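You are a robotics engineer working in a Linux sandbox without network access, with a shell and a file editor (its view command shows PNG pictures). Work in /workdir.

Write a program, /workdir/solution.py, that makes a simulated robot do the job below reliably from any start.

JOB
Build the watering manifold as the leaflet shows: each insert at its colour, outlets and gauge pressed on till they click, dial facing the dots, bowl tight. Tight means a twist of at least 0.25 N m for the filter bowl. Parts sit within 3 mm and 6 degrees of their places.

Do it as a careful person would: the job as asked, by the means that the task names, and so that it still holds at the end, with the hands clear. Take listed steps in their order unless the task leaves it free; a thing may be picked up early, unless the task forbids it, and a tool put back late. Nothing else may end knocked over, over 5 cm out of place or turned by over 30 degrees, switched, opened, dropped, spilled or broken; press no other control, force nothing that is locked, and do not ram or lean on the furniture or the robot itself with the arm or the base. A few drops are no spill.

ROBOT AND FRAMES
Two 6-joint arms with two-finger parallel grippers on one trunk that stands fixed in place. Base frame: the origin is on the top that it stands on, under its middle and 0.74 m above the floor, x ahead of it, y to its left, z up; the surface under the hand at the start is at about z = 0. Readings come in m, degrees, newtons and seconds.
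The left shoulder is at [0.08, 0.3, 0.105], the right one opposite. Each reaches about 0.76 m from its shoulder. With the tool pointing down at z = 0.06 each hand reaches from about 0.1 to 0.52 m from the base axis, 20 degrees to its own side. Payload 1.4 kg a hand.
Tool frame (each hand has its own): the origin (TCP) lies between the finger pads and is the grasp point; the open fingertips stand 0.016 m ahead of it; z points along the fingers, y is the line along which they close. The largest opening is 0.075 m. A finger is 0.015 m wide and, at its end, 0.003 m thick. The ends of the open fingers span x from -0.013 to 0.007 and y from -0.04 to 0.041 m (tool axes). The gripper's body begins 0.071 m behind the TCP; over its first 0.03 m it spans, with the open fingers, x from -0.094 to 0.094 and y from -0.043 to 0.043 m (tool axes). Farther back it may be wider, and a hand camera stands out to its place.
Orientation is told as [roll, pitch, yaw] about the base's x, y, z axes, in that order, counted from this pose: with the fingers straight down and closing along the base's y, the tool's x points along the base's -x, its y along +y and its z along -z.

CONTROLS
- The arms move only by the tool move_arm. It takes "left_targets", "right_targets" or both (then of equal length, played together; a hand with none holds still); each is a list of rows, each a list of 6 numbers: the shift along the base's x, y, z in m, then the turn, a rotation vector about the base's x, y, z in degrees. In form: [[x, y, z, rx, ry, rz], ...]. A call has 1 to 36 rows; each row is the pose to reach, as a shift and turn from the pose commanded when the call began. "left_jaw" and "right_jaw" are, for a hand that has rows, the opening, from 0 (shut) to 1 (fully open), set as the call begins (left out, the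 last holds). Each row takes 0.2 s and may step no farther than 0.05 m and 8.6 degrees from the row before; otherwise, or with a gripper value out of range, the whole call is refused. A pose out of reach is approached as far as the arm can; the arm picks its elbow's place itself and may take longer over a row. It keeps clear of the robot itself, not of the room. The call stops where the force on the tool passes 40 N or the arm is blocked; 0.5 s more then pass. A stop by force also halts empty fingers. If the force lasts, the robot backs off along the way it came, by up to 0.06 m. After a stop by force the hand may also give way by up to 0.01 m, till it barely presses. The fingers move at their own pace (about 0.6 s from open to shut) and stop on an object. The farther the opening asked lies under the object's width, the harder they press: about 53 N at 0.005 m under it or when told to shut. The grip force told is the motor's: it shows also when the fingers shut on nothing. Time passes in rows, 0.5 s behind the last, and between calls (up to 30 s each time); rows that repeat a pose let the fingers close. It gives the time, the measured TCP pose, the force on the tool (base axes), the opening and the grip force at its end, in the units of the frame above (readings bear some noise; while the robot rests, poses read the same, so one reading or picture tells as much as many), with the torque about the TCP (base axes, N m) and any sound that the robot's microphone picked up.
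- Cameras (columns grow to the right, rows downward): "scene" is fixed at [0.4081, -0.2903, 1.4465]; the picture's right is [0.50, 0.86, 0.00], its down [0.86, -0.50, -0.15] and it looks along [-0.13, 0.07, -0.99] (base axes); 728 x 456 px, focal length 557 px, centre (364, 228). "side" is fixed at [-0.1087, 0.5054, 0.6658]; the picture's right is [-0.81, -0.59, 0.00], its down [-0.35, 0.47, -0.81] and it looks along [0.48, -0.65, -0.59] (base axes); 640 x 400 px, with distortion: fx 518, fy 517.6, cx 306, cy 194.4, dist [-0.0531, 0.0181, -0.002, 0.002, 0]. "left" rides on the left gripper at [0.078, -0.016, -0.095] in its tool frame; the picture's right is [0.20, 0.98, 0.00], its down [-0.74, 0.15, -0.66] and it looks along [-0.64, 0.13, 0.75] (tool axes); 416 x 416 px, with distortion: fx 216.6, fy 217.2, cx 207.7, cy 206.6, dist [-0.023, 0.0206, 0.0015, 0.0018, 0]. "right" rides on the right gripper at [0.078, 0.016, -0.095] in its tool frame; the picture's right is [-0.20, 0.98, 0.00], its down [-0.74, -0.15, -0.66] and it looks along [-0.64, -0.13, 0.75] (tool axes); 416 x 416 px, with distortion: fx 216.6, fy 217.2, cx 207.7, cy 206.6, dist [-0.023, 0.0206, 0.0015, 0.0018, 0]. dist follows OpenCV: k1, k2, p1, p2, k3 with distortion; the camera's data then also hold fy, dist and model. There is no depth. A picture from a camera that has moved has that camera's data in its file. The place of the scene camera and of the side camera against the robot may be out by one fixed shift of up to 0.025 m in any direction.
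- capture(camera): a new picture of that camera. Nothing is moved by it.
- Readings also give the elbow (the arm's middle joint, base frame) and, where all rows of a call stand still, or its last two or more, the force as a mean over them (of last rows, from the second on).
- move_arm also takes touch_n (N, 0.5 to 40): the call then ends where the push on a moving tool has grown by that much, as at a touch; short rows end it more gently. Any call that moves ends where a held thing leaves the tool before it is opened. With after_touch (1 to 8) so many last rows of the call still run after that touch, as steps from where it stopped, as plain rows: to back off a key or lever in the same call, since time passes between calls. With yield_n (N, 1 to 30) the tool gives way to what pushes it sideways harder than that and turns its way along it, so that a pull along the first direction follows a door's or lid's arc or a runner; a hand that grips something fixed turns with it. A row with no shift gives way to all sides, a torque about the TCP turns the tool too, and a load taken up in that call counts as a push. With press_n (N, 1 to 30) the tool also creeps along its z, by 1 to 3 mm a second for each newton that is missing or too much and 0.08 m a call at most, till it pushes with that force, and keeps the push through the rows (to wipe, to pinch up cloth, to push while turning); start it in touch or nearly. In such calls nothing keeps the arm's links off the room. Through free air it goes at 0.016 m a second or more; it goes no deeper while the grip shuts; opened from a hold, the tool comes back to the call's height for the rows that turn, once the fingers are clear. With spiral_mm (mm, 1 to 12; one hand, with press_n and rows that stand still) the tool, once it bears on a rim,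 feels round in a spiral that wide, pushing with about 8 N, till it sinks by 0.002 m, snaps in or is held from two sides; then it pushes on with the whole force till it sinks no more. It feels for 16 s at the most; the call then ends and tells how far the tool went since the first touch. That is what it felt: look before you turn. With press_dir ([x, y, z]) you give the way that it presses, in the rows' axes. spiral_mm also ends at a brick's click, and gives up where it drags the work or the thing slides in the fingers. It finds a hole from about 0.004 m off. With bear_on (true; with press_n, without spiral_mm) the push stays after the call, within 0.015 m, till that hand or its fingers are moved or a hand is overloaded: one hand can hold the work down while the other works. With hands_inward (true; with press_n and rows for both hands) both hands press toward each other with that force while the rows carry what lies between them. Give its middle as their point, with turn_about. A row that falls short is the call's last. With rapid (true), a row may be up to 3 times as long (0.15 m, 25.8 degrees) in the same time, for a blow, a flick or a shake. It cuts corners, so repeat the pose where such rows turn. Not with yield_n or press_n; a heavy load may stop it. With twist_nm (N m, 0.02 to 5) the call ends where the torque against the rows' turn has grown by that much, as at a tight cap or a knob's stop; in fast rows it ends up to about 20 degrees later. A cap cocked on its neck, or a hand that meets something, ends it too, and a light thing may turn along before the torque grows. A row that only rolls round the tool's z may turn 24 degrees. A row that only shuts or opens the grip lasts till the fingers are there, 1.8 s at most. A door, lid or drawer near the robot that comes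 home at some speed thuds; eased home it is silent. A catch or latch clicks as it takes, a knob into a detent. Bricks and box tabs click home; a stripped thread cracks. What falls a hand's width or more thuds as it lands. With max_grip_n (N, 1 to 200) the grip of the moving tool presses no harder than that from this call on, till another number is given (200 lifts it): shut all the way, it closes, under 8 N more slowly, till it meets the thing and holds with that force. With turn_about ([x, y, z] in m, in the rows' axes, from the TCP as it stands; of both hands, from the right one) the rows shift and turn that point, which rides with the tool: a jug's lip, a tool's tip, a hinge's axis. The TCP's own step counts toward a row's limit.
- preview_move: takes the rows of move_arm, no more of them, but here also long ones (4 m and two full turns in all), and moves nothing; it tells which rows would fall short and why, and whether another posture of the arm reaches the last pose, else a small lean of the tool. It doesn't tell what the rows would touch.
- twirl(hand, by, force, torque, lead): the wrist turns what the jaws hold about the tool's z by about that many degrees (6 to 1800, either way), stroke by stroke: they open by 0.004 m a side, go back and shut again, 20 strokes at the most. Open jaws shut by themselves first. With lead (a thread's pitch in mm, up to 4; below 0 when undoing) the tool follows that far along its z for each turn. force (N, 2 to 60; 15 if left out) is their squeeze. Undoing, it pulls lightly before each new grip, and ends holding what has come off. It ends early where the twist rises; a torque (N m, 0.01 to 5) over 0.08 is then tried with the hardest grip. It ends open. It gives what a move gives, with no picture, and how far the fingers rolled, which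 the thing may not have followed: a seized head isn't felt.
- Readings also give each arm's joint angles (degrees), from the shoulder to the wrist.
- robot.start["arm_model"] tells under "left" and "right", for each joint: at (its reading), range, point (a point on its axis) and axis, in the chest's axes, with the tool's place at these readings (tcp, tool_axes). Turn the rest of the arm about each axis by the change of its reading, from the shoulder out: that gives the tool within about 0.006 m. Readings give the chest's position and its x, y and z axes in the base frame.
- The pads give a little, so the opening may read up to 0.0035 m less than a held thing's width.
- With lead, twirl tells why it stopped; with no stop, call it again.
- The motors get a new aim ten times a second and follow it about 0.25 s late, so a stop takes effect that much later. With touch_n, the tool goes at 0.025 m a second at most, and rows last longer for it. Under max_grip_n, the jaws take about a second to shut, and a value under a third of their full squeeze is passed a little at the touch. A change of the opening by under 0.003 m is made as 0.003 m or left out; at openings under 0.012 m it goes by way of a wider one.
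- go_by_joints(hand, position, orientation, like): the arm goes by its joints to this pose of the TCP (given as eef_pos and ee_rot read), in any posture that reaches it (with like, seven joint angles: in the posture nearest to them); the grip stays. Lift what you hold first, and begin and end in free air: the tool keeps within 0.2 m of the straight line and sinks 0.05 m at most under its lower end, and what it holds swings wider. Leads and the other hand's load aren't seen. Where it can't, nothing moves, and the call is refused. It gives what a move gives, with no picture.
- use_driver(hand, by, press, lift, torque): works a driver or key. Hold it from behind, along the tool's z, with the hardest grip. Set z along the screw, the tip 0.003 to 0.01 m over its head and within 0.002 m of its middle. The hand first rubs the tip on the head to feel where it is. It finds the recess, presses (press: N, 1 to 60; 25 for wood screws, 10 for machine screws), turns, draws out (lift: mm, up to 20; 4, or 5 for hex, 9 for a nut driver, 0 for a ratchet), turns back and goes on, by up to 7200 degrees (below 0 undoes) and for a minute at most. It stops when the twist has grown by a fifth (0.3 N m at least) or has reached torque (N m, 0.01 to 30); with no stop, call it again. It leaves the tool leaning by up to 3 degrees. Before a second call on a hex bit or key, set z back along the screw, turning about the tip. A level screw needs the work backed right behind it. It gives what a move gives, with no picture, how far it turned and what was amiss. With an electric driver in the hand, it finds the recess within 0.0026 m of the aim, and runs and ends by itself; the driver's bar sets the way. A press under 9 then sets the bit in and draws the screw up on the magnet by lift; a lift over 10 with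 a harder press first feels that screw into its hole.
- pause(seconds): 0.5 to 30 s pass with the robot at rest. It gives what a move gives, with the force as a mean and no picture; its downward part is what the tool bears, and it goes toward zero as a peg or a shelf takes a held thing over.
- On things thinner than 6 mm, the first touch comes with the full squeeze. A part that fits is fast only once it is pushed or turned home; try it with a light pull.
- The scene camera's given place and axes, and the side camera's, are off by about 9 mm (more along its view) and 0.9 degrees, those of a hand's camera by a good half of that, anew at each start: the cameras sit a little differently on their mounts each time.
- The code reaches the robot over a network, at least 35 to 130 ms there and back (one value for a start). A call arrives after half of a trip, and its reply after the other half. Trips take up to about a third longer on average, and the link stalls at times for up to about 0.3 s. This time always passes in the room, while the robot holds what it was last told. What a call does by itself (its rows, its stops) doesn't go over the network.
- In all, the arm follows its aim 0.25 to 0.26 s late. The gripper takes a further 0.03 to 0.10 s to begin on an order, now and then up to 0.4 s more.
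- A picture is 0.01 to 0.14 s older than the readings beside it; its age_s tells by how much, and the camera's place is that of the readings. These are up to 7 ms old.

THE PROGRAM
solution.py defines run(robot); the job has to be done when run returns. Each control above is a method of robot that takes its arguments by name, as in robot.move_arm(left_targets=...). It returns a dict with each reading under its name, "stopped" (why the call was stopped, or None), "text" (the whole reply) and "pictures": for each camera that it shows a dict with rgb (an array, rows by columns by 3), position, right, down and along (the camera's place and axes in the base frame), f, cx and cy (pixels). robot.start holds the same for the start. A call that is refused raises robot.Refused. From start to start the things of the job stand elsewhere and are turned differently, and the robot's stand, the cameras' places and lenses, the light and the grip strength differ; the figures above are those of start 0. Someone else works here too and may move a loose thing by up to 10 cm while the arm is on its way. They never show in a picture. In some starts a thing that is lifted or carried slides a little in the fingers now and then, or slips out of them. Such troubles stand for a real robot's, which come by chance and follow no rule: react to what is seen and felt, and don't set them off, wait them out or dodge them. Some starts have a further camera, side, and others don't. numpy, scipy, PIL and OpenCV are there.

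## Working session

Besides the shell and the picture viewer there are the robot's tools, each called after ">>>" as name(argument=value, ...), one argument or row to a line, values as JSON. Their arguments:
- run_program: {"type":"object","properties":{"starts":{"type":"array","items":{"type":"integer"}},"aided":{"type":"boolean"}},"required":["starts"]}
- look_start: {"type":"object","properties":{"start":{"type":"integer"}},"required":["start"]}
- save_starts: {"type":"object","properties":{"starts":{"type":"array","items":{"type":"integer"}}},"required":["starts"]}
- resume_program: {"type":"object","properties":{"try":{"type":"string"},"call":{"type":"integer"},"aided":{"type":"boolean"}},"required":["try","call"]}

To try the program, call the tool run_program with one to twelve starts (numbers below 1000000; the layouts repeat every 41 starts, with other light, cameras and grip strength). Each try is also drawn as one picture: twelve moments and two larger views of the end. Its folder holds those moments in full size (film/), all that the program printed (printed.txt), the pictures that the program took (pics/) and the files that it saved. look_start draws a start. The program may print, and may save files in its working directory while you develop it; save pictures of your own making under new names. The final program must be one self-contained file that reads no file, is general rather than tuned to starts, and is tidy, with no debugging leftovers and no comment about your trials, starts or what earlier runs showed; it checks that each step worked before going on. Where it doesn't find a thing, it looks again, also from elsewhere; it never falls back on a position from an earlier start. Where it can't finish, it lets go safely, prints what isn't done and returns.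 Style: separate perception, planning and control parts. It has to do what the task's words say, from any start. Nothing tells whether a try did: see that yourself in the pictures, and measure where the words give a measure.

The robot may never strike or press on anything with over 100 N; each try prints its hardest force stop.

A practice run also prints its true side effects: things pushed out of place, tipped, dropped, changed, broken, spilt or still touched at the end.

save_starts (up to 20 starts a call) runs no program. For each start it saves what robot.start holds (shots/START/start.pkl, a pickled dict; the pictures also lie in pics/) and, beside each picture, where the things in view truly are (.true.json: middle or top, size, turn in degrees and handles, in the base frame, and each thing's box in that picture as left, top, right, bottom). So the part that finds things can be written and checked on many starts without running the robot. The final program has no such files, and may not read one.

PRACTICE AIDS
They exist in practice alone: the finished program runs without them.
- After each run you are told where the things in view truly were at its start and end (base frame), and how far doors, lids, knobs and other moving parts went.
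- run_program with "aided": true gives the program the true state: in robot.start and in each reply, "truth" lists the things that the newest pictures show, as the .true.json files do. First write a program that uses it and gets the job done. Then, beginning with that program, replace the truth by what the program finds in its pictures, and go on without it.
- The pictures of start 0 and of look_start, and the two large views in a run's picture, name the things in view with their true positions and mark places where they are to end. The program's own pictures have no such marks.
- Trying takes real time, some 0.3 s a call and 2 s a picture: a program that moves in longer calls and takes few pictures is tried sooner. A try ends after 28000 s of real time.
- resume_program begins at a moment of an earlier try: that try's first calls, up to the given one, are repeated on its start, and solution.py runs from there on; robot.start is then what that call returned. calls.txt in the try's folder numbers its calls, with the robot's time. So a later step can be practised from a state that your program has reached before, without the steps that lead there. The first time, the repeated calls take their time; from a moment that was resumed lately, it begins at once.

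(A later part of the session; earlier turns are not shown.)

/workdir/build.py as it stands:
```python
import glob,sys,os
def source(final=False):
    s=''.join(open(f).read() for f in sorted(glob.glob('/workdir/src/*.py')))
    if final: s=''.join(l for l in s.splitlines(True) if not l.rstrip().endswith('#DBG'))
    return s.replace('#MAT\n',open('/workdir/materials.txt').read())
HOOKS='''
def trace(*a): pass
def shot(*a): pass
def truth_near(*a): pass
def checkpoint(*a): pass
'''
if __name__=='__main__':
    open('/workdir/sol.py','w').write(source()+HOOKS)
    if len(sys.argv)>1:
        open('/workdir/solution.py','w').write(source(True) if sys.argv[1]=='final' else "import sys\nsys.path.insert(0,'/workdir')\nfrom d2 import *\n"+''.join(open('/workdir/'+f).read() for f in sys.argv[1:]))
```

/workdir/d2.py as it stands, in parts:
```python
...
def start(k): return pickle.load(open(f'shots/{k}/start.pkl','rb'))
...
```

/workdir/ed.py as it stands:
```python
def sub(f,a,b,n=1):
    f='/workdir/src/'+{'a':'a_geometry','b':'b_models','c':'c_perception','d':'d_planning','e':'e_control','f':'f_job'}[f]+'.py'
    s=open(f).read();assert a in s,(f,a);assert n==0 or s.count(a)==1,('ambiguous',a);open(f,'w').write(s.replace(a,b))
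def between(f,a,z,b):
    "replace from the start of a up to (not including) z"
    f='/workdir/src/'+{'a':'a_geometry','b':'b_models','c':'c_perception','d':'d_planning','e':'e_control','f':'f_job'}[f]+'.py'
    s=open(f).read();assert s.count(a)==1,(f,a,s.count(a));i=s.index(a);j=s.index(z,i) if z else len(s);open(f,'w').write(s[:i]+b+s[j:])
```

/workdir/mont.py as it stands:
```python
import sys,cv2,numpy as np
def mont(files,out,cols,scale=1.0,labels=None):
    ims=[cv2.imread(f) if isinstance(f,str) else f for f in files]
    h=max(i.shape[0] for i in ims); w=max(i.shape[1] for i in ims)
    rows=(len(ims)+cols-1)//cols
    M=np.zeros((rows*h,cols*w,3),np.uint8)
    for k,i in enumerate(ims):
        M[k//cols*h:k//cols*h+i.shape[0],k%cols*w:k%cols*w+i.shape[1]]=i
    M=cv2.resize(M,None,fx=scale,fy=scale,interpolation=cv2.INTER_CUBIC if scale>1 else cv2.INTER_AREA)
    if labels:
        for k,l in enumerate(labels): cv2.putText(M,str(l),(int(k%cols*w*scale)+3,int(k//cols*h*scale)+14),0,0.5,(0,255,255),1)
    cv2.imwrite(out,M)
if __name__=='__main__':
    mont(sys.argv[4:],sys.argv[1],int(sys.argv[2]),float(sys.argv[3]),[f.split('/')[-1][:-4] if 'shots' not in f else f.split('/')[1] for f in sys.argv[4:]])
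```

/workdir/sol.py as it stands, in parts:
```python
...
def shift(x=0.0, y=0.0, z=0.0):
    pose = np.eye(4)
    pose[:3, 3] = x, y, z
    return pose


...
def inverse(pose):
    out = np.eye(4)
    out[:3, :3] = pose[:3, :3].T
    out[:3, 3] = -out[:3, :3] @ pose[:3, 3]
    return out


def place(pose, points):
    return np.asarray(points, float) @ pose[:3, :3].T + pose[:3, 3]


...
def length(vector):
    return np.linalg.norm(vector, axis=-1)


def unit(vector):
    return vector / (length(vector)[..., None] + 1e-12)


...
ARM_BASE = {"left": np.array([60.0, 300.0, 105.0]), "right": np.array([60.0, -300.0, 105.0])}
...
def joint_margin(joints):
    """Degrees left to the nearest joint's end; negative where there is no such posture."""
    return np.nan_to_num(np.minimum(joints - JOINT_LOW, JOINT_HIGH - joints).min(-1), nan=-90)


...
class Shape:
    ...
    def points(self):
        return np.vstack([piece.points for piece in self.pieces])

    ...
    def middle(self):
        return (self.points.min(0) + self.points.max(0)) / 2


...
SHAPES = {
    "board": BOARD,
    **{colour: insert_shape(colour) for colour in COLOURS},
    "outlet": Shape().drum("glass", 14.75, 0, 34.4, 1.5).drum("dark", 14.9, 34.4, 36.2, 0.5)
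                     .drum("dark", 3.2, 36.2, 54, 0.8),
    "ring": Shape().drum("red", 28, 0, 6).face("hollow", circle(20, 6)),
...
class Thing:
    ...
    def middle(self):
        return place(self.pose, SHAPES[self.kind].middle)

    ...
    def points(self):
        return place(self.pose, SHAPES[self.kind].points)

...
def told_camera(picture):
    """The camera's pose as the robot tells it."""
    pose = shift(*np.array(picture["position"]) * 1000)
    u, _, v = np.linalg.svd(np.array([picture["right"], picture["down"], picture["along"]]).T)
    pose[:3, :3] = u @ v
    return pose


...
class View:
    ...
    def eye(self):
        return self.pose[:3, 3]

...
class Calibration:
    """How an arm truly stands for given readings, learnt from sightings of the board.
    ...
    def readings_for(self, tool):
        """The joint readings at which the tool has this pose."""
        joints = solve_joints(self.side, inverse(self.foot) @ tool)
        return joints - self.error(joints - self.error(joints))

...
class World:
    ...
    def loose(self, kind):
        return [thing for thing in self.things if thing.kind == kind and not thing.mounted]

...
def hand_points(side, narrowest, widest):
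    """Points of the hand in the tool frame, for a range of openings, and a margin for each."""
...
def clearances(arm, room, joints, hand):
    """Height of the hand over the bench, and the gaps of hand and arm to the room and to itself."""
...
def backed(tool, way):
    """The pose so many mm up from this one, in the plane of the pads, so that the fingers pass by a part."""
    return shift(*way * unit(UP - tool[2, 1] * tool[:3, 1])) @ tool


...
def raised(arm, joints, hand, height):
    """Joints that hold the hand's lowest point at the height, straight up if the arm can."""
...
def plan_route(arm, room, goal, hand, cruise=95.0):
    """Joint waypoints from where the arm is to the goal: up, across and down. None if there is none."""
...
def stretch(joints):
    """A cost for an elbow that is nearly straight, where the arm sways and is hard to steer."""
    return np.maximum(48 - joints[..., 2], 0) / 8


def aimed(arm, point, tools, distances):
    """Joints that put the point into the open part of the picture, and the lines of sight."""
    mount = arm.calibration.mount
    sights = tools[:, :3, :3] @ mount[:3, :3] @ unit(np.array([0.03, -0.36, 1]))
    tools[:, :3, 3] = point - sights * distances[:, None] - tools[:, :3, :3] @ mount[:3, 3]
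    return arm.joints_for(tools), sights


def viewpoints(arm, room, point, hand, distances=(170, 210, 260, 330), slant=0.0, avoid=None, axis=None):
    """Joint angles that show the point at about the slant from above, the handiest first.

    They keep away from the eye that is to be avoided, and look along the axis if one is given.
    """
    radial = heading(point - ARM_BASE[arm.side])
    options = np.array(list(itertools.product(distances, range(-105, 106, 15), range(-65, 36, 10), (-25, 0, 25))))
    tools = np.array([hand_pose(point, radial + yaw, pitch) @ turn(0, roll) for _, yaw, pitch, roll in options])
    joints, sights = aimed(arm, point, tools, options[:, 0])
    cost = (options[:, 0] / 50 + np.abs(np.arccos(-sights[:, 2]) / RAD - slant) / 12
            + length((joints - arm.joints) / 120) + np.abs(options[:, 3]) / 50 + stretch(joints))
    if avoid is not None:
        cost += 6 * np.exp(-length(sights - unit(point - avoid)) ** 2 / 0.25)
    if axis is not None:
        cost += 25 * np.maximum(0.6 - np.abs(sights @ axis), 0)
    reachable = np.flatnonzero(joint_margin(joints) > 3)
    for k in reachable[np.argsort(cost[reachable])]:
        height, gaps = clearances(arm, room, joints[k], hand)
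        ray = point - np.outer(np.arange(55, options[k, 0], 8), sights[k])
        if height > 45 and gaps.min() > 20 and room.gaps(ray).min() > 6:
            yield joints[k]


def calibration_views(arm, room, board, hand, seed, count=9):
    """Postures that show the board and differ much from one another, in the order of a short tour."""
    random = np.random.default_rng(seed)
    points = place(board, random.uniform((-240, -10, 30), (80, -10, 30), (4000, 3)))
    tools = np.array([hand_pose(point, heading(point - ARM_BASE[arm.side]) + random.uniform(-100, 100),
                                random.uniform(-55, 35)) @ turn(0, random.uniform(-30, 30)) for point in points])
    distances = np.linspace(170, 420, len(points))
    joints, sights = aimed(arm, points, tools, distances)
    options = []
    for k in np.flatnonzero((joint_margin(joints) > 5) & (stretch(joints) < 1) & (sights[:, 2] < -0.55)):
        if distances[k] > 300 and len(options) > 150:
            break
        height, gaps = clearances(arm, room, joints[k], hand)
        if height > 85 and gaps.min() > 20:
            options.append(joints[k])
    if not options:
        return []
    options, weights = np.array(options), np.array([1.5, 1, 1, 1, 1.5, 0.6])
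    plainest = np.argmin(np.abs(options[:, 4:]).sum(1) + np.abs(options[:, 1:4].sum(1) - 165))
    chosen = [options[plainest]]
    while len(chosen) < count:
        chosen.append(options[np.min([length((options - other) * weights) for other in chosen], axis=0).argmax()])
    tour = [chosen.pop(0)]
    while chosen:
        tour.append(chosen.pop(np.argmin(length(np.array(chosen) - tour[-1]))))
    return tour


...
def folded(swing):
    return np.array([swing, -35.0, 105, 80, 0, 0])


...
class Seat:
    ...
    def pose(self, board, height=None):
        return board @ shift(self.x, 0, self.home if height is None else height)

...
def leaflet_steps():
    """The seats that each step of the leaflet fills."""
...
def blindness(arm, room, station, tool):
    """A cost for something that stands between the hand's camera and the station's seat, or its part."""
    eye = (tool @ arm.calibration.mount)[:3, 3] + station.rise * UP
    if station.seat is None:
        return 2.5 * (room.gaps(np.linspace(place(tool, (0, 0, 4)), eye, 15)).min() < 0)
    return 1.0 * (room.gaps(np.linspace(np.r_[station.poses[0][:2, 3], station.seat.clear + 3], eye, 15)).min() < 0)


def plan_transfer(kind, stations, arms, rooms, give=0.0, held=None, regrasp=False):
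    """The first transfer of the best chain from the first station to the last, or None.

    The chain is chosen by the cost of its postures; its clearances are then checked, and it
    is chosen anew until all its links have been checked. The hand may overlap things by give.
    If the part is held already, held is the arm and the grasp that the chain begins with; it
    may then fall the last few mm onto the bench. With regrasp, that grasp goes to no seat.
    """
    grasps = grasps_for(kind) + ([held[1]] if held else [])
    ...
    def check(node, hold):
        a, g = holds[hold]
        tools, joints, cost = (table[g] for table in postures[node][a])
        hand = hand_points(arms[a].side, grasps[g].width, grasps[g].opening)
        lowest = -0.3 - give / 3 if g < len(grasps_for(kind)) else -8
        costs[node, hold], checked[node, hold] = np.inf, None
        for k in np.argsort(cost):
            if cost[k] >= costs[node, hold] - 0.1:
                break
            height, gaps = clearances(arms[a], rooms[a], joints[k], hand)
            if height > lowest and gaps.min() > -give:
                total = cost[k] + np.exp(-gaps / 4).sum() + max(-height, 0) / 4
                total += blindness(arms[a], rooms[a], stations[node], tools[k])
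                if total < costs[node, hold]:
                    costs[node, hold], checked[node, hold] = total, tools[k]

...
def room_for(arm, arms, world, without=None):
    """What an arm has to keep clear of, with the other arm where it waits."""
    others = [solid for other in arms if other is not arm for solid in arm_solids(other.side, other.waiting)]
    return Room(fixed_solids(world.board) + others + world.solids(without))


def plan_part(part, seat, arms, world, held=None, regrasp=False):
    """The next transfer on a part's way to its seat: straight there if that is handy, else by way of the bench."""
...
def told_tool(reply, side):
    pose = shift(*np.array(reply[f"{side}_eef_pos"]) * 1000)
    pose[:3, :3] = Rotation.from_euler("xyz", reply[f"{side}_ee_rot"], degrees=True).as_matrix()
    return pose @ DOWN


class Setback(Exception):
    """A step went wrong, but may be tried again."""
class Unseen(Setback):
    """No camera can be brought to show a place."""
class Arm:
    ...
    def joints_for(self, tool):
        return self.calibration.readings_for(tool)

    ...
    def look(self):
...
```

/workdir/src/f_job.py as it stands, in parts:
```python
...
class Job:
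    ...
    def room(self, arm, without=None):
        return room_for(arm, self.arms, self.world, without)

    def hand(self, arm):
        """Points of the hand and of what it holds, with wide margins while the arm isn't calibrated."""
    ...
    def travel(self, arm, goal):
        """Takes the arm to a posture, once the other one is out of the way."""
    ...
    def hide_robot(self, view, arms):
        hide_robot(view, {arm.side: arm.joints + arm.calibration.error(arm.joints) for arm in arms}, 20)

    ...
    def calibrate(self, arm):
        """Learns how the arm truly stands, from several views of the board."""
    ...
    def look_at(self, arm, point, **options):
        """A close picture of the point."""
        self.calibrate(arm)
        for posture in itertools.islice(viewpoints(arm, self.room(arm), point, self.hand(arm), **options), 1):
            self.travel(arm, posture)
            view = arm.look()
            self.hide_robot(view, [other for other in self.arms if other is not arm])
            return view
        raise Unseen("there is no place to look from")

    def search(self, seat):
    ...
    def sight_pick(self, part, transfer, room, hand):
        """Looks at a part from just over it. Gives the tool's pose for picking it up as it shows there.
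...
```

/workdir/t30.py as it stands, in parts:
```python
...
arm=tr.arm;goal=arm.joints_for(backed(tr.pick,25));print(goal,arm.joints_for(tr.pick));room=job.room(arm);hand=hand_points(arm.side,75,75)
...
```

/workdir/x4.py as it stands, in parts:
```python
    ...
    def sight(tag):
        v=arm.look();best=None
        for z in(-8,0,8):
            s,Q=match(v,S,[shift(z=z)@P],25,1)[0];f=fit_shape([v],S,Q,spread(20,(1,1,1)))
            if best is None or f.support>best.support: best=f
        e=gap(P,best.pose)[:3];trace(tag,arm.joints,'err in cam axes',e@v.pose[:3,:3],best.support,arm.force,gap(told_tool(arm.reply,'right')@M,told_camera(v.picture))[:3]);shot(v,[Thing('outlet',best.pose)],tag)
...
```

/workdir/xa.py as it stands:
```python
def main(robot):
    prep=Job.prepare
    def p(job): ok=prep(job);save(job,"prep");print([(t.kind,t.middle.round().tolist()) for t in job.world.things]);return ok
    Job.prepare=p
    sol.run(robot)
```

View /workdir/v/a.png

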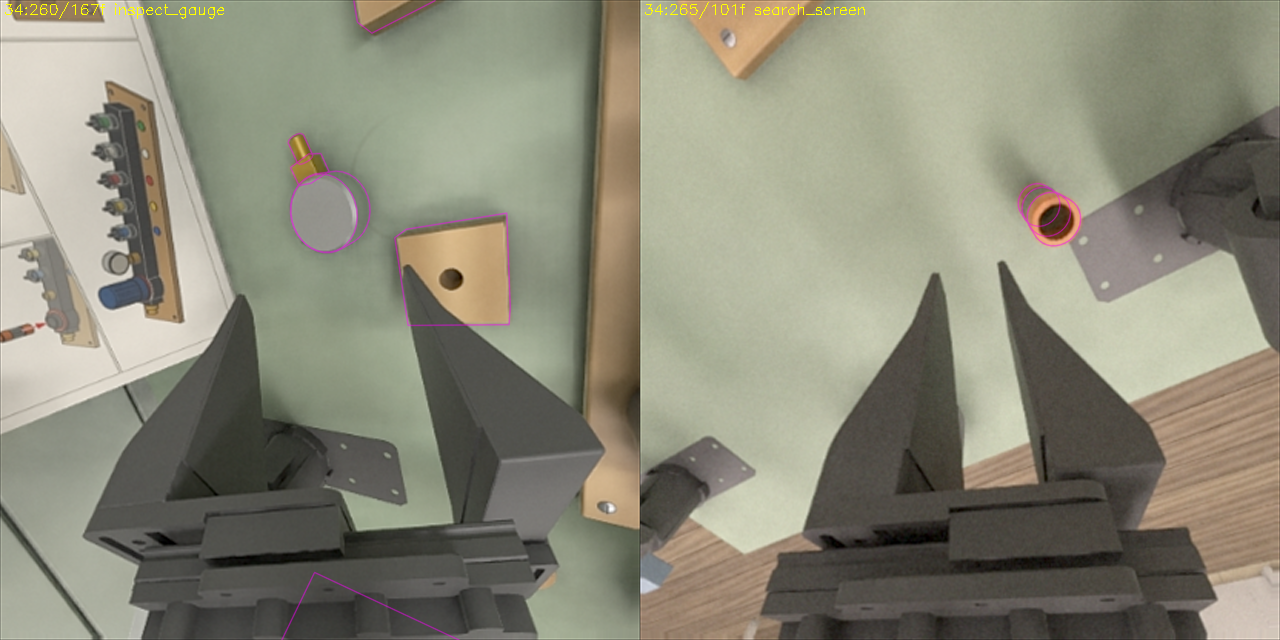

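```bash
cd /workdir; cp -r src src_bak34; cat > /tmp/e.py <<'E'
from ed import *
sub('d','''def aimed(arm, point, tools, distances):
    """Joints that put the point into the open part of the picture, and the lines of sight."""
    mount = arm.calibration.mount
    sights = tools[:, :3, :3] @ mount[:3, :3] @ unit(np.array([0.03, -0.36, 1]))
''','''OPEN_SPOTS = ((0.03, -0.36, 1), (0.03, -0.65, 1), (-0.5, -0.4, 1), (0.5, -0.4, 1))     # of a hand's picture, best first


def aimed(arm, point, tools, distances, spot=OPEN_SPOTS[0]):
    """Joints that put the point at a spot of the picture, and the lines of sight."""
    mount = arm.calibration.mount
    sights = tools[:, :3, :3] @ mount[:3, :3] @ unit(np.array(spot))
''')
between('d','''    joints, sights = aimed(arm, point, tools, options[:, 0])''','''def calibration_views''','''    for spot in OPEN_SPOTS:
        joints, sights = aimed(arm, point, tools, options[:, 0], spot)
        cost = (options[:, 0] / 50 + np.abs(np.arccos(-sights[:, 2]) / RAD - slant) / 12
                + length((joints - arm.joints) / 120) + np.abs(options[:, 3]) / 50 + stretch(joints))
        if avoid is not None:
            cost += 6 * np.exp(-length(sights - unit(point - avoid)) ** 2 / 0.25)
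        if axis is not None:
            cost += 25 * np.maximum(0.6 - np.abs(sights @ axis), 0)
        reachable = np.flatnonzero(joint_margin(joints) > 3)
        for k in reachable[np.argsort(cost[reachable])]:
            height, gaps = clearances(arm, room, joints[k], hand)
            ray = point - np.outer(np.arange(55, options[k, 0], 8), sights[k])
            if height > 45 and gaps.min() > 20 and room.gaps(ray).min() > 6:
                yield joints[k]


''')
sub('d','''                total += blindness(arms[a], rooms[a], stations[node], tools[k])
''','''                total += blindness(arms[a], rooms[a], stations[node], tools[k])
                total += overhang(arms[a], rooms[a], joints[k], hand)
''')
sub('d','''def plan_transfer(kind,''','''def overhang(arm, room, joints, hand):
    """A cost for something that is in the way as the hand rises from a posture."""
    return 4.0 * any(clearances(arm, room, raised(arm, joints, hand, height), hand)[1].min() < 0 for height in (60, 110))


def plan_transfer(kind,''')
sub('f','''        """A close picture of the point."""
        self.calibrate(arm)
        for posture in itertools.islice(viewpoints(arm, self.room(arm), point, self.hand(arm), **options), 1):
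            self.travel(arm, posture)
            view = arm.look()
            self.hide_robot(view, [other for other in self.arms if other is not arm])
            return view
        raise Unseen("there is no place to look from")
''','''        """A close picture of the point, taken by this arm if it can."""
        for looking, other in (self.arms, self.arms[::-1])[::1 if arm is self.arms[0] else -1]:
            if next(viewpoints(looking, self.room(looking), point, self.hand(looking), **options), None) is not None:
                self.calibrate(looking)
            for posture in itertools.islice(viewpoints(looking, self.room(looking), point, self.hand(looking), **options), 3):
                with contextlib.suppress(Blocked):
                    self.travel(looking, posture)
                    view = looking.look()
                    self.hide_robot(view, [other])
                    return view
        raise Unseen("there is no place to look from")
''')
E
sed -n '/    def travel/,/    def lift/p' src/f_job.py >/dev/null; echo
```

```text
(no output)
```

```bash
cd /workdir; python3 - <<'E'
s=open('/tmp/e.py').read()
i=s.index("''','''        \"\"\"A close picture of the point, taken by this arm if it can.")
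s=s[:i]+"""''','''        \"\"\"A close picture of the point, taken by this arm if it can.\"\"\"
        others = [other for other in self.arms if other is not arm and length(point - ARM_BASE[other.side]) < 600]
        for looking in (arm, *others):
            self.calibrate(looking)
            postures = viewpoints(looking, self.room(looking), point, self.hand(looking), **options)
            for posture in itertools.islice(postures, 0, 17, 8):
                with contextlib.suppress(NoWay):
                    self.travel(looking, posture)
                    view = looking.look()
                    self.hide_robot(view, [other for other in self.arms if other is not looking])
                    return view
        raise NoWay("there is no place to look from")
''')
sub('f','contextlib.suppress(Unseen)','contextlib.suppress(NoWay)')
sub('f','raise Setback("there is no free way")','raise NoWay("there is no free way")')
sub('e','''class Unseen(Setback):
    \"\"\"No camera can be brought to show a place.\"\"\"''','''class NoWay(Setback):
    \"\"\"No arm can be brought to where it is needed.\"\"\"''')
sub('f','''        self.travel(arm, arm.joints_for(backed(transfer.pick, 25)))
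        meant = self.sight_pick(part, transfer, room, hand)
        try:
''','''        with charging(grasp):
            self.travel(arm, arm.joints_for(backed(transfer.pick, 25)))
        meant = self.sight_pick(part, transfer, room, hand)
        with charging(grasp):
''')
sub('f','''            raise Setback("the fingers are held up")
        except Setback:
            grasp.cost += 3
            raise
''','''            raise Setback("the fingers are held up")
''')
sub('f','''class Job:''','''@contextlib.contextmanager
def charging(grasp):
    \"\"\"Puts a setback down to the grasp, so that another one is preferred from then on.\"\"\"
    try:
        yield
    except Setback:
        grasp.cost += 3
        raise


class Job:''')
"""
open('/tmp/e.py','w').write(s)
E
./py /tmp/e.py; python3 build.py; ./py t30.py | grep -v '^\[ *[0-9]'; grep -n Unseen src/*.py; grep -n "def verify" -A12 src/f_job.py | head -3
```

```text
('right', np.float64(3.042007180044826), [('r', 24, 0)]) 0.13150930404663086
right 424
views 3
left 282
views 3
('left', np.float64(17.43661631912322), [('l', 90, 90), ('l', -58, 0)])
[-17.72   0.8  122.04  56.05   0.24 -32.13] [-17.72   3.   125.91  49.98   0.24 -32.13]
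27.910459119725893 [16.93 20.61 25.   25.  ]
60 [-17.71  -1.09 116.58  63.4    0.24 -32.13] 59.00008699043015 [25.   25.   69.08 78.17]
95 [-17.71  -2.15 109.57  71.48   0.24 -32.12] 94.00008704490548 [25.   25.   69.08 95.67]
130 [-17.7   -2.13 101.61  79.43   0.24 -32.12] 129.0000870791231 [ 25.    25.    69.08 113.17]
165 [-17.44  -5.33  95.46  83.73   0.65 -31.87] 164.00025488979657 [ 25.    25.    69.02 122.36]
215 [-16.41 -14.25  89.97  83.04   2.2  -31.18] 213.9998201244077 [ 25.    25.    68.78 159.21]
265:    def verify(self, arm, seat, part=None):
266-        """Measures how a part stands in its seat."""
267-        self.world.forget(part)
```

```bash
cd /workdir; cat > t31.py <<'E'
# planner + viewpoint + route feasibility for whole chains on the saved worlds
from d2 import *
import sys,sol
W=pickle.load(open('worlds.pkl','rb'))
class FArm:
    def __init__(s,side):
        s.side=side;s.calibration=Calibration(side,np.eye(4));s.reluctance=0 if side=='right' else 2.5;s.joints=s.waiting=folded(-55 if side=='right' else 20)
        S=start(0);s.calibration=Calibration(side,inverse(told_tool(S,side))@told_camera(S['pictures'][side]))
    def joints_for(s,T): return s.calibration.readings_for(T)
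def one(k):
    w=W[k];w.overviews=[w.overview];arms=[FArm('right'),FArm('left')];out=[];t0=time.time()
    for seat in sum(leaflet_steps(),[]):
        parts=w.loose(seat.kind)
        if parts:
            p=parts[0];chain=[]
            for hop in range(4):
                tr=plan_part(p,seat,arms,w)
                if tr is None: out.append('%s:NONE@%s'%(seat.kind,p.middle.round()));break
                a=tr.arm;room=room_for(a,arms,w);hand=hand_points(a.side,60,60)
                if hop==0:
                    q=next(viewpoints(a,room,p.middle,hand,slant=15),None)
                    if q is None: out.append('%s:NOVIEW@%s'%(seat.kind,p.middle.round()))
                    else:
                        a.joints=a.waiting
                        if plan_route(a,room,q,hand) is None: out.append('%s:NOROUTE to view'%seat.kind)
                        a.joints=q
                o=round(min(tr.grasp.opening+20,75));goal=a.joints_for(backed(tr.pick,25))
                if plan_route(a,room,goal,hand_points(a.side,o,o)) is None: out.append('%s:NOROUTE to pick'%seat.kind)
                w.things.remove(p);room=room_for(a,arms,w);pts,m=hand_points(a.side,round(tr.grasp.width),round(tr.grasp.width));held=place(tr.grasp.hold,SHAPES[p.kind].points[::4]);hand=np.vstack([pts,held]),np.r_[m,np.ones(len(held))]
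                a.joints=goal;put=a.joints_for(shift(z=tr.station.rise)@tr.put)
                if plan_route(a,room,put,hand) is None: out.append('%s:NOROUTE to put'%seat.kind)
                a.joints=put;chain.append('%s%d'%(a.side[0],tr.grasp.tilt))
                p=Thing(p.kind,tr.put@tr.grasp.hold);w.things.append(p)
                if tr.is_last: break
            else: out.append('%s:LOOP'%seat.kind)
            w.things.remove(p)
            if len(chain)>1 and seat.kind!='outlet' or len(chain)>2: out.append(seat.kind[:3]+':'+'>'.join(chain))
        w.things.append(Thing(seat.kind,seat.pose(w.board),mounted=True))
    print(k,'%.0fs'%(time.time()-t0),' | '.join(out),flush=True)
if __name__=='__main__':
    from multiprocessing import Pool
    Pool(2).map(one,list(map(int,sys.argv[1:])) or range(41),1)
E
time ./py t31.py 2>&1 | sort -n | cut -c1-200
```

```text
0 42s bow:r54>r-24 | gauge:NONE@[ 601. -211.   10.]
1 14s bow:r-121>r-50>r-12
2 26s bow:r-110>r-50>r-12 | gau:r90>r-58>r-24
3 51s yel:r-110>r-58 | bow:l54>r-12 | gau:r70>r-58>r-24
4 27s bow:l54>r-12 | gau:r70>r-58>r-24
5 21s bow:r-141>r-58>r-24 | gau:r80>r-58>r-24
6 34s bow:r-141>r-58>r-24 | gau:r124>r-58>r-24
7 29s blu:r-110>r46 | bow:r-132>r-58>r-12 | gau:r70>r-58>r-24
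8 15s bow:r-110>r-58>r-12 | gau:r-110>r-58>r-24
9 14s red:r-110>r46 | bow:r90>r46>r-12
10 26s bow:l40>r-12 | gau:r-110>r-58>r-24
11 19s bow:r-110>r-50>r-12 | gau:r80>r-58>r-24
12 30s red:r70>r46 | bow:r-110>r-50>r-12 | gau:r-110>r-58>r-24
13 57s yel:r4>r46 | bow:r70>r54>r-12 | gau:r-90>r-58
14 40s outlet:NONE@[707. -23.  15.] | ring:NONE@[-9. 92. 11.] | bow:l-58>r-12 | gau:l54>r0
15 32s bow:r-110>r-50>r-12 | gau:r-90>r-58>r-24
16 27s blu:r-90>r46 | bow:l40>r-12 | gau:r70>r-58>r-24
17 38s bow:l54>r-12 | gau:r-110>r-58>r-24
18 12s bow:r-141>r-58>r-12 | gau:r-58>r-24
19 38s bow:r54>r-12 | gau:r70>r-58>r-24
20 30s bow:r-110>r-50>r-12
21 32s bow:r46>r-12 | gau:r0>r-24
22 35s white:NONE@[ 732. -149.    8.] | bow:r-121>r-58>r-12 | gau:r-110>r-58>r-24
23 34s bow:r54>r-12 | gau:r-90>r-58>r-24
24 29s bow:r54>r-12
25 29s bow:r-121>r-50>r-12 | gau:r110>r-58>r-24
26 25s bow:r54>r-12 | gau:r-90>r-58>r-24
27 22s bow:l40>r-12
28 23s bow:r-58>r-12 | gau:r90>r-58>r-24
29 12s gre:r-110>r46 | bow:r54>r-12
30 20s blu:r70>r46 | bow:l54>r-12 | gau:r-90>r-58>r-24
31 14s bow:r110>r-50>r-24 | gau:r-110>r-58>r-24
32 26s bow:r-110>r-58>r-24 | gau:r-110>r-58>r-24
33 26s bow:r-58>r-24 | gau:r-110>r-58>r-24
34 20s bow:r-132>r-58>r-12 | gau:r70>r-58>r-24
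35 28s bow:r40>r-12 | gau:r70>r-58>r-24
36 26s bow:r90>r54>r-12 | gau:r-110>r-58>r-24
37 29s white:NONE@[746. -55.  14.] | bow:r46>r-12 | gau:r-110>r-58>r-24
38 26s bow:r54>r-12 | gau:r70>r-58>r-24
39 21s bow:l40>r-12 | gau:r70>r-58>r-24
40 30s bow:r54>r-24 | gau:r124>r-58>r-24
real	9m36.207s
user	18m27.461s
sys	0m1.239s
```

```bash
cd /workdir; python3 build.py x0.py xa.py
```

```text
(no output)
```

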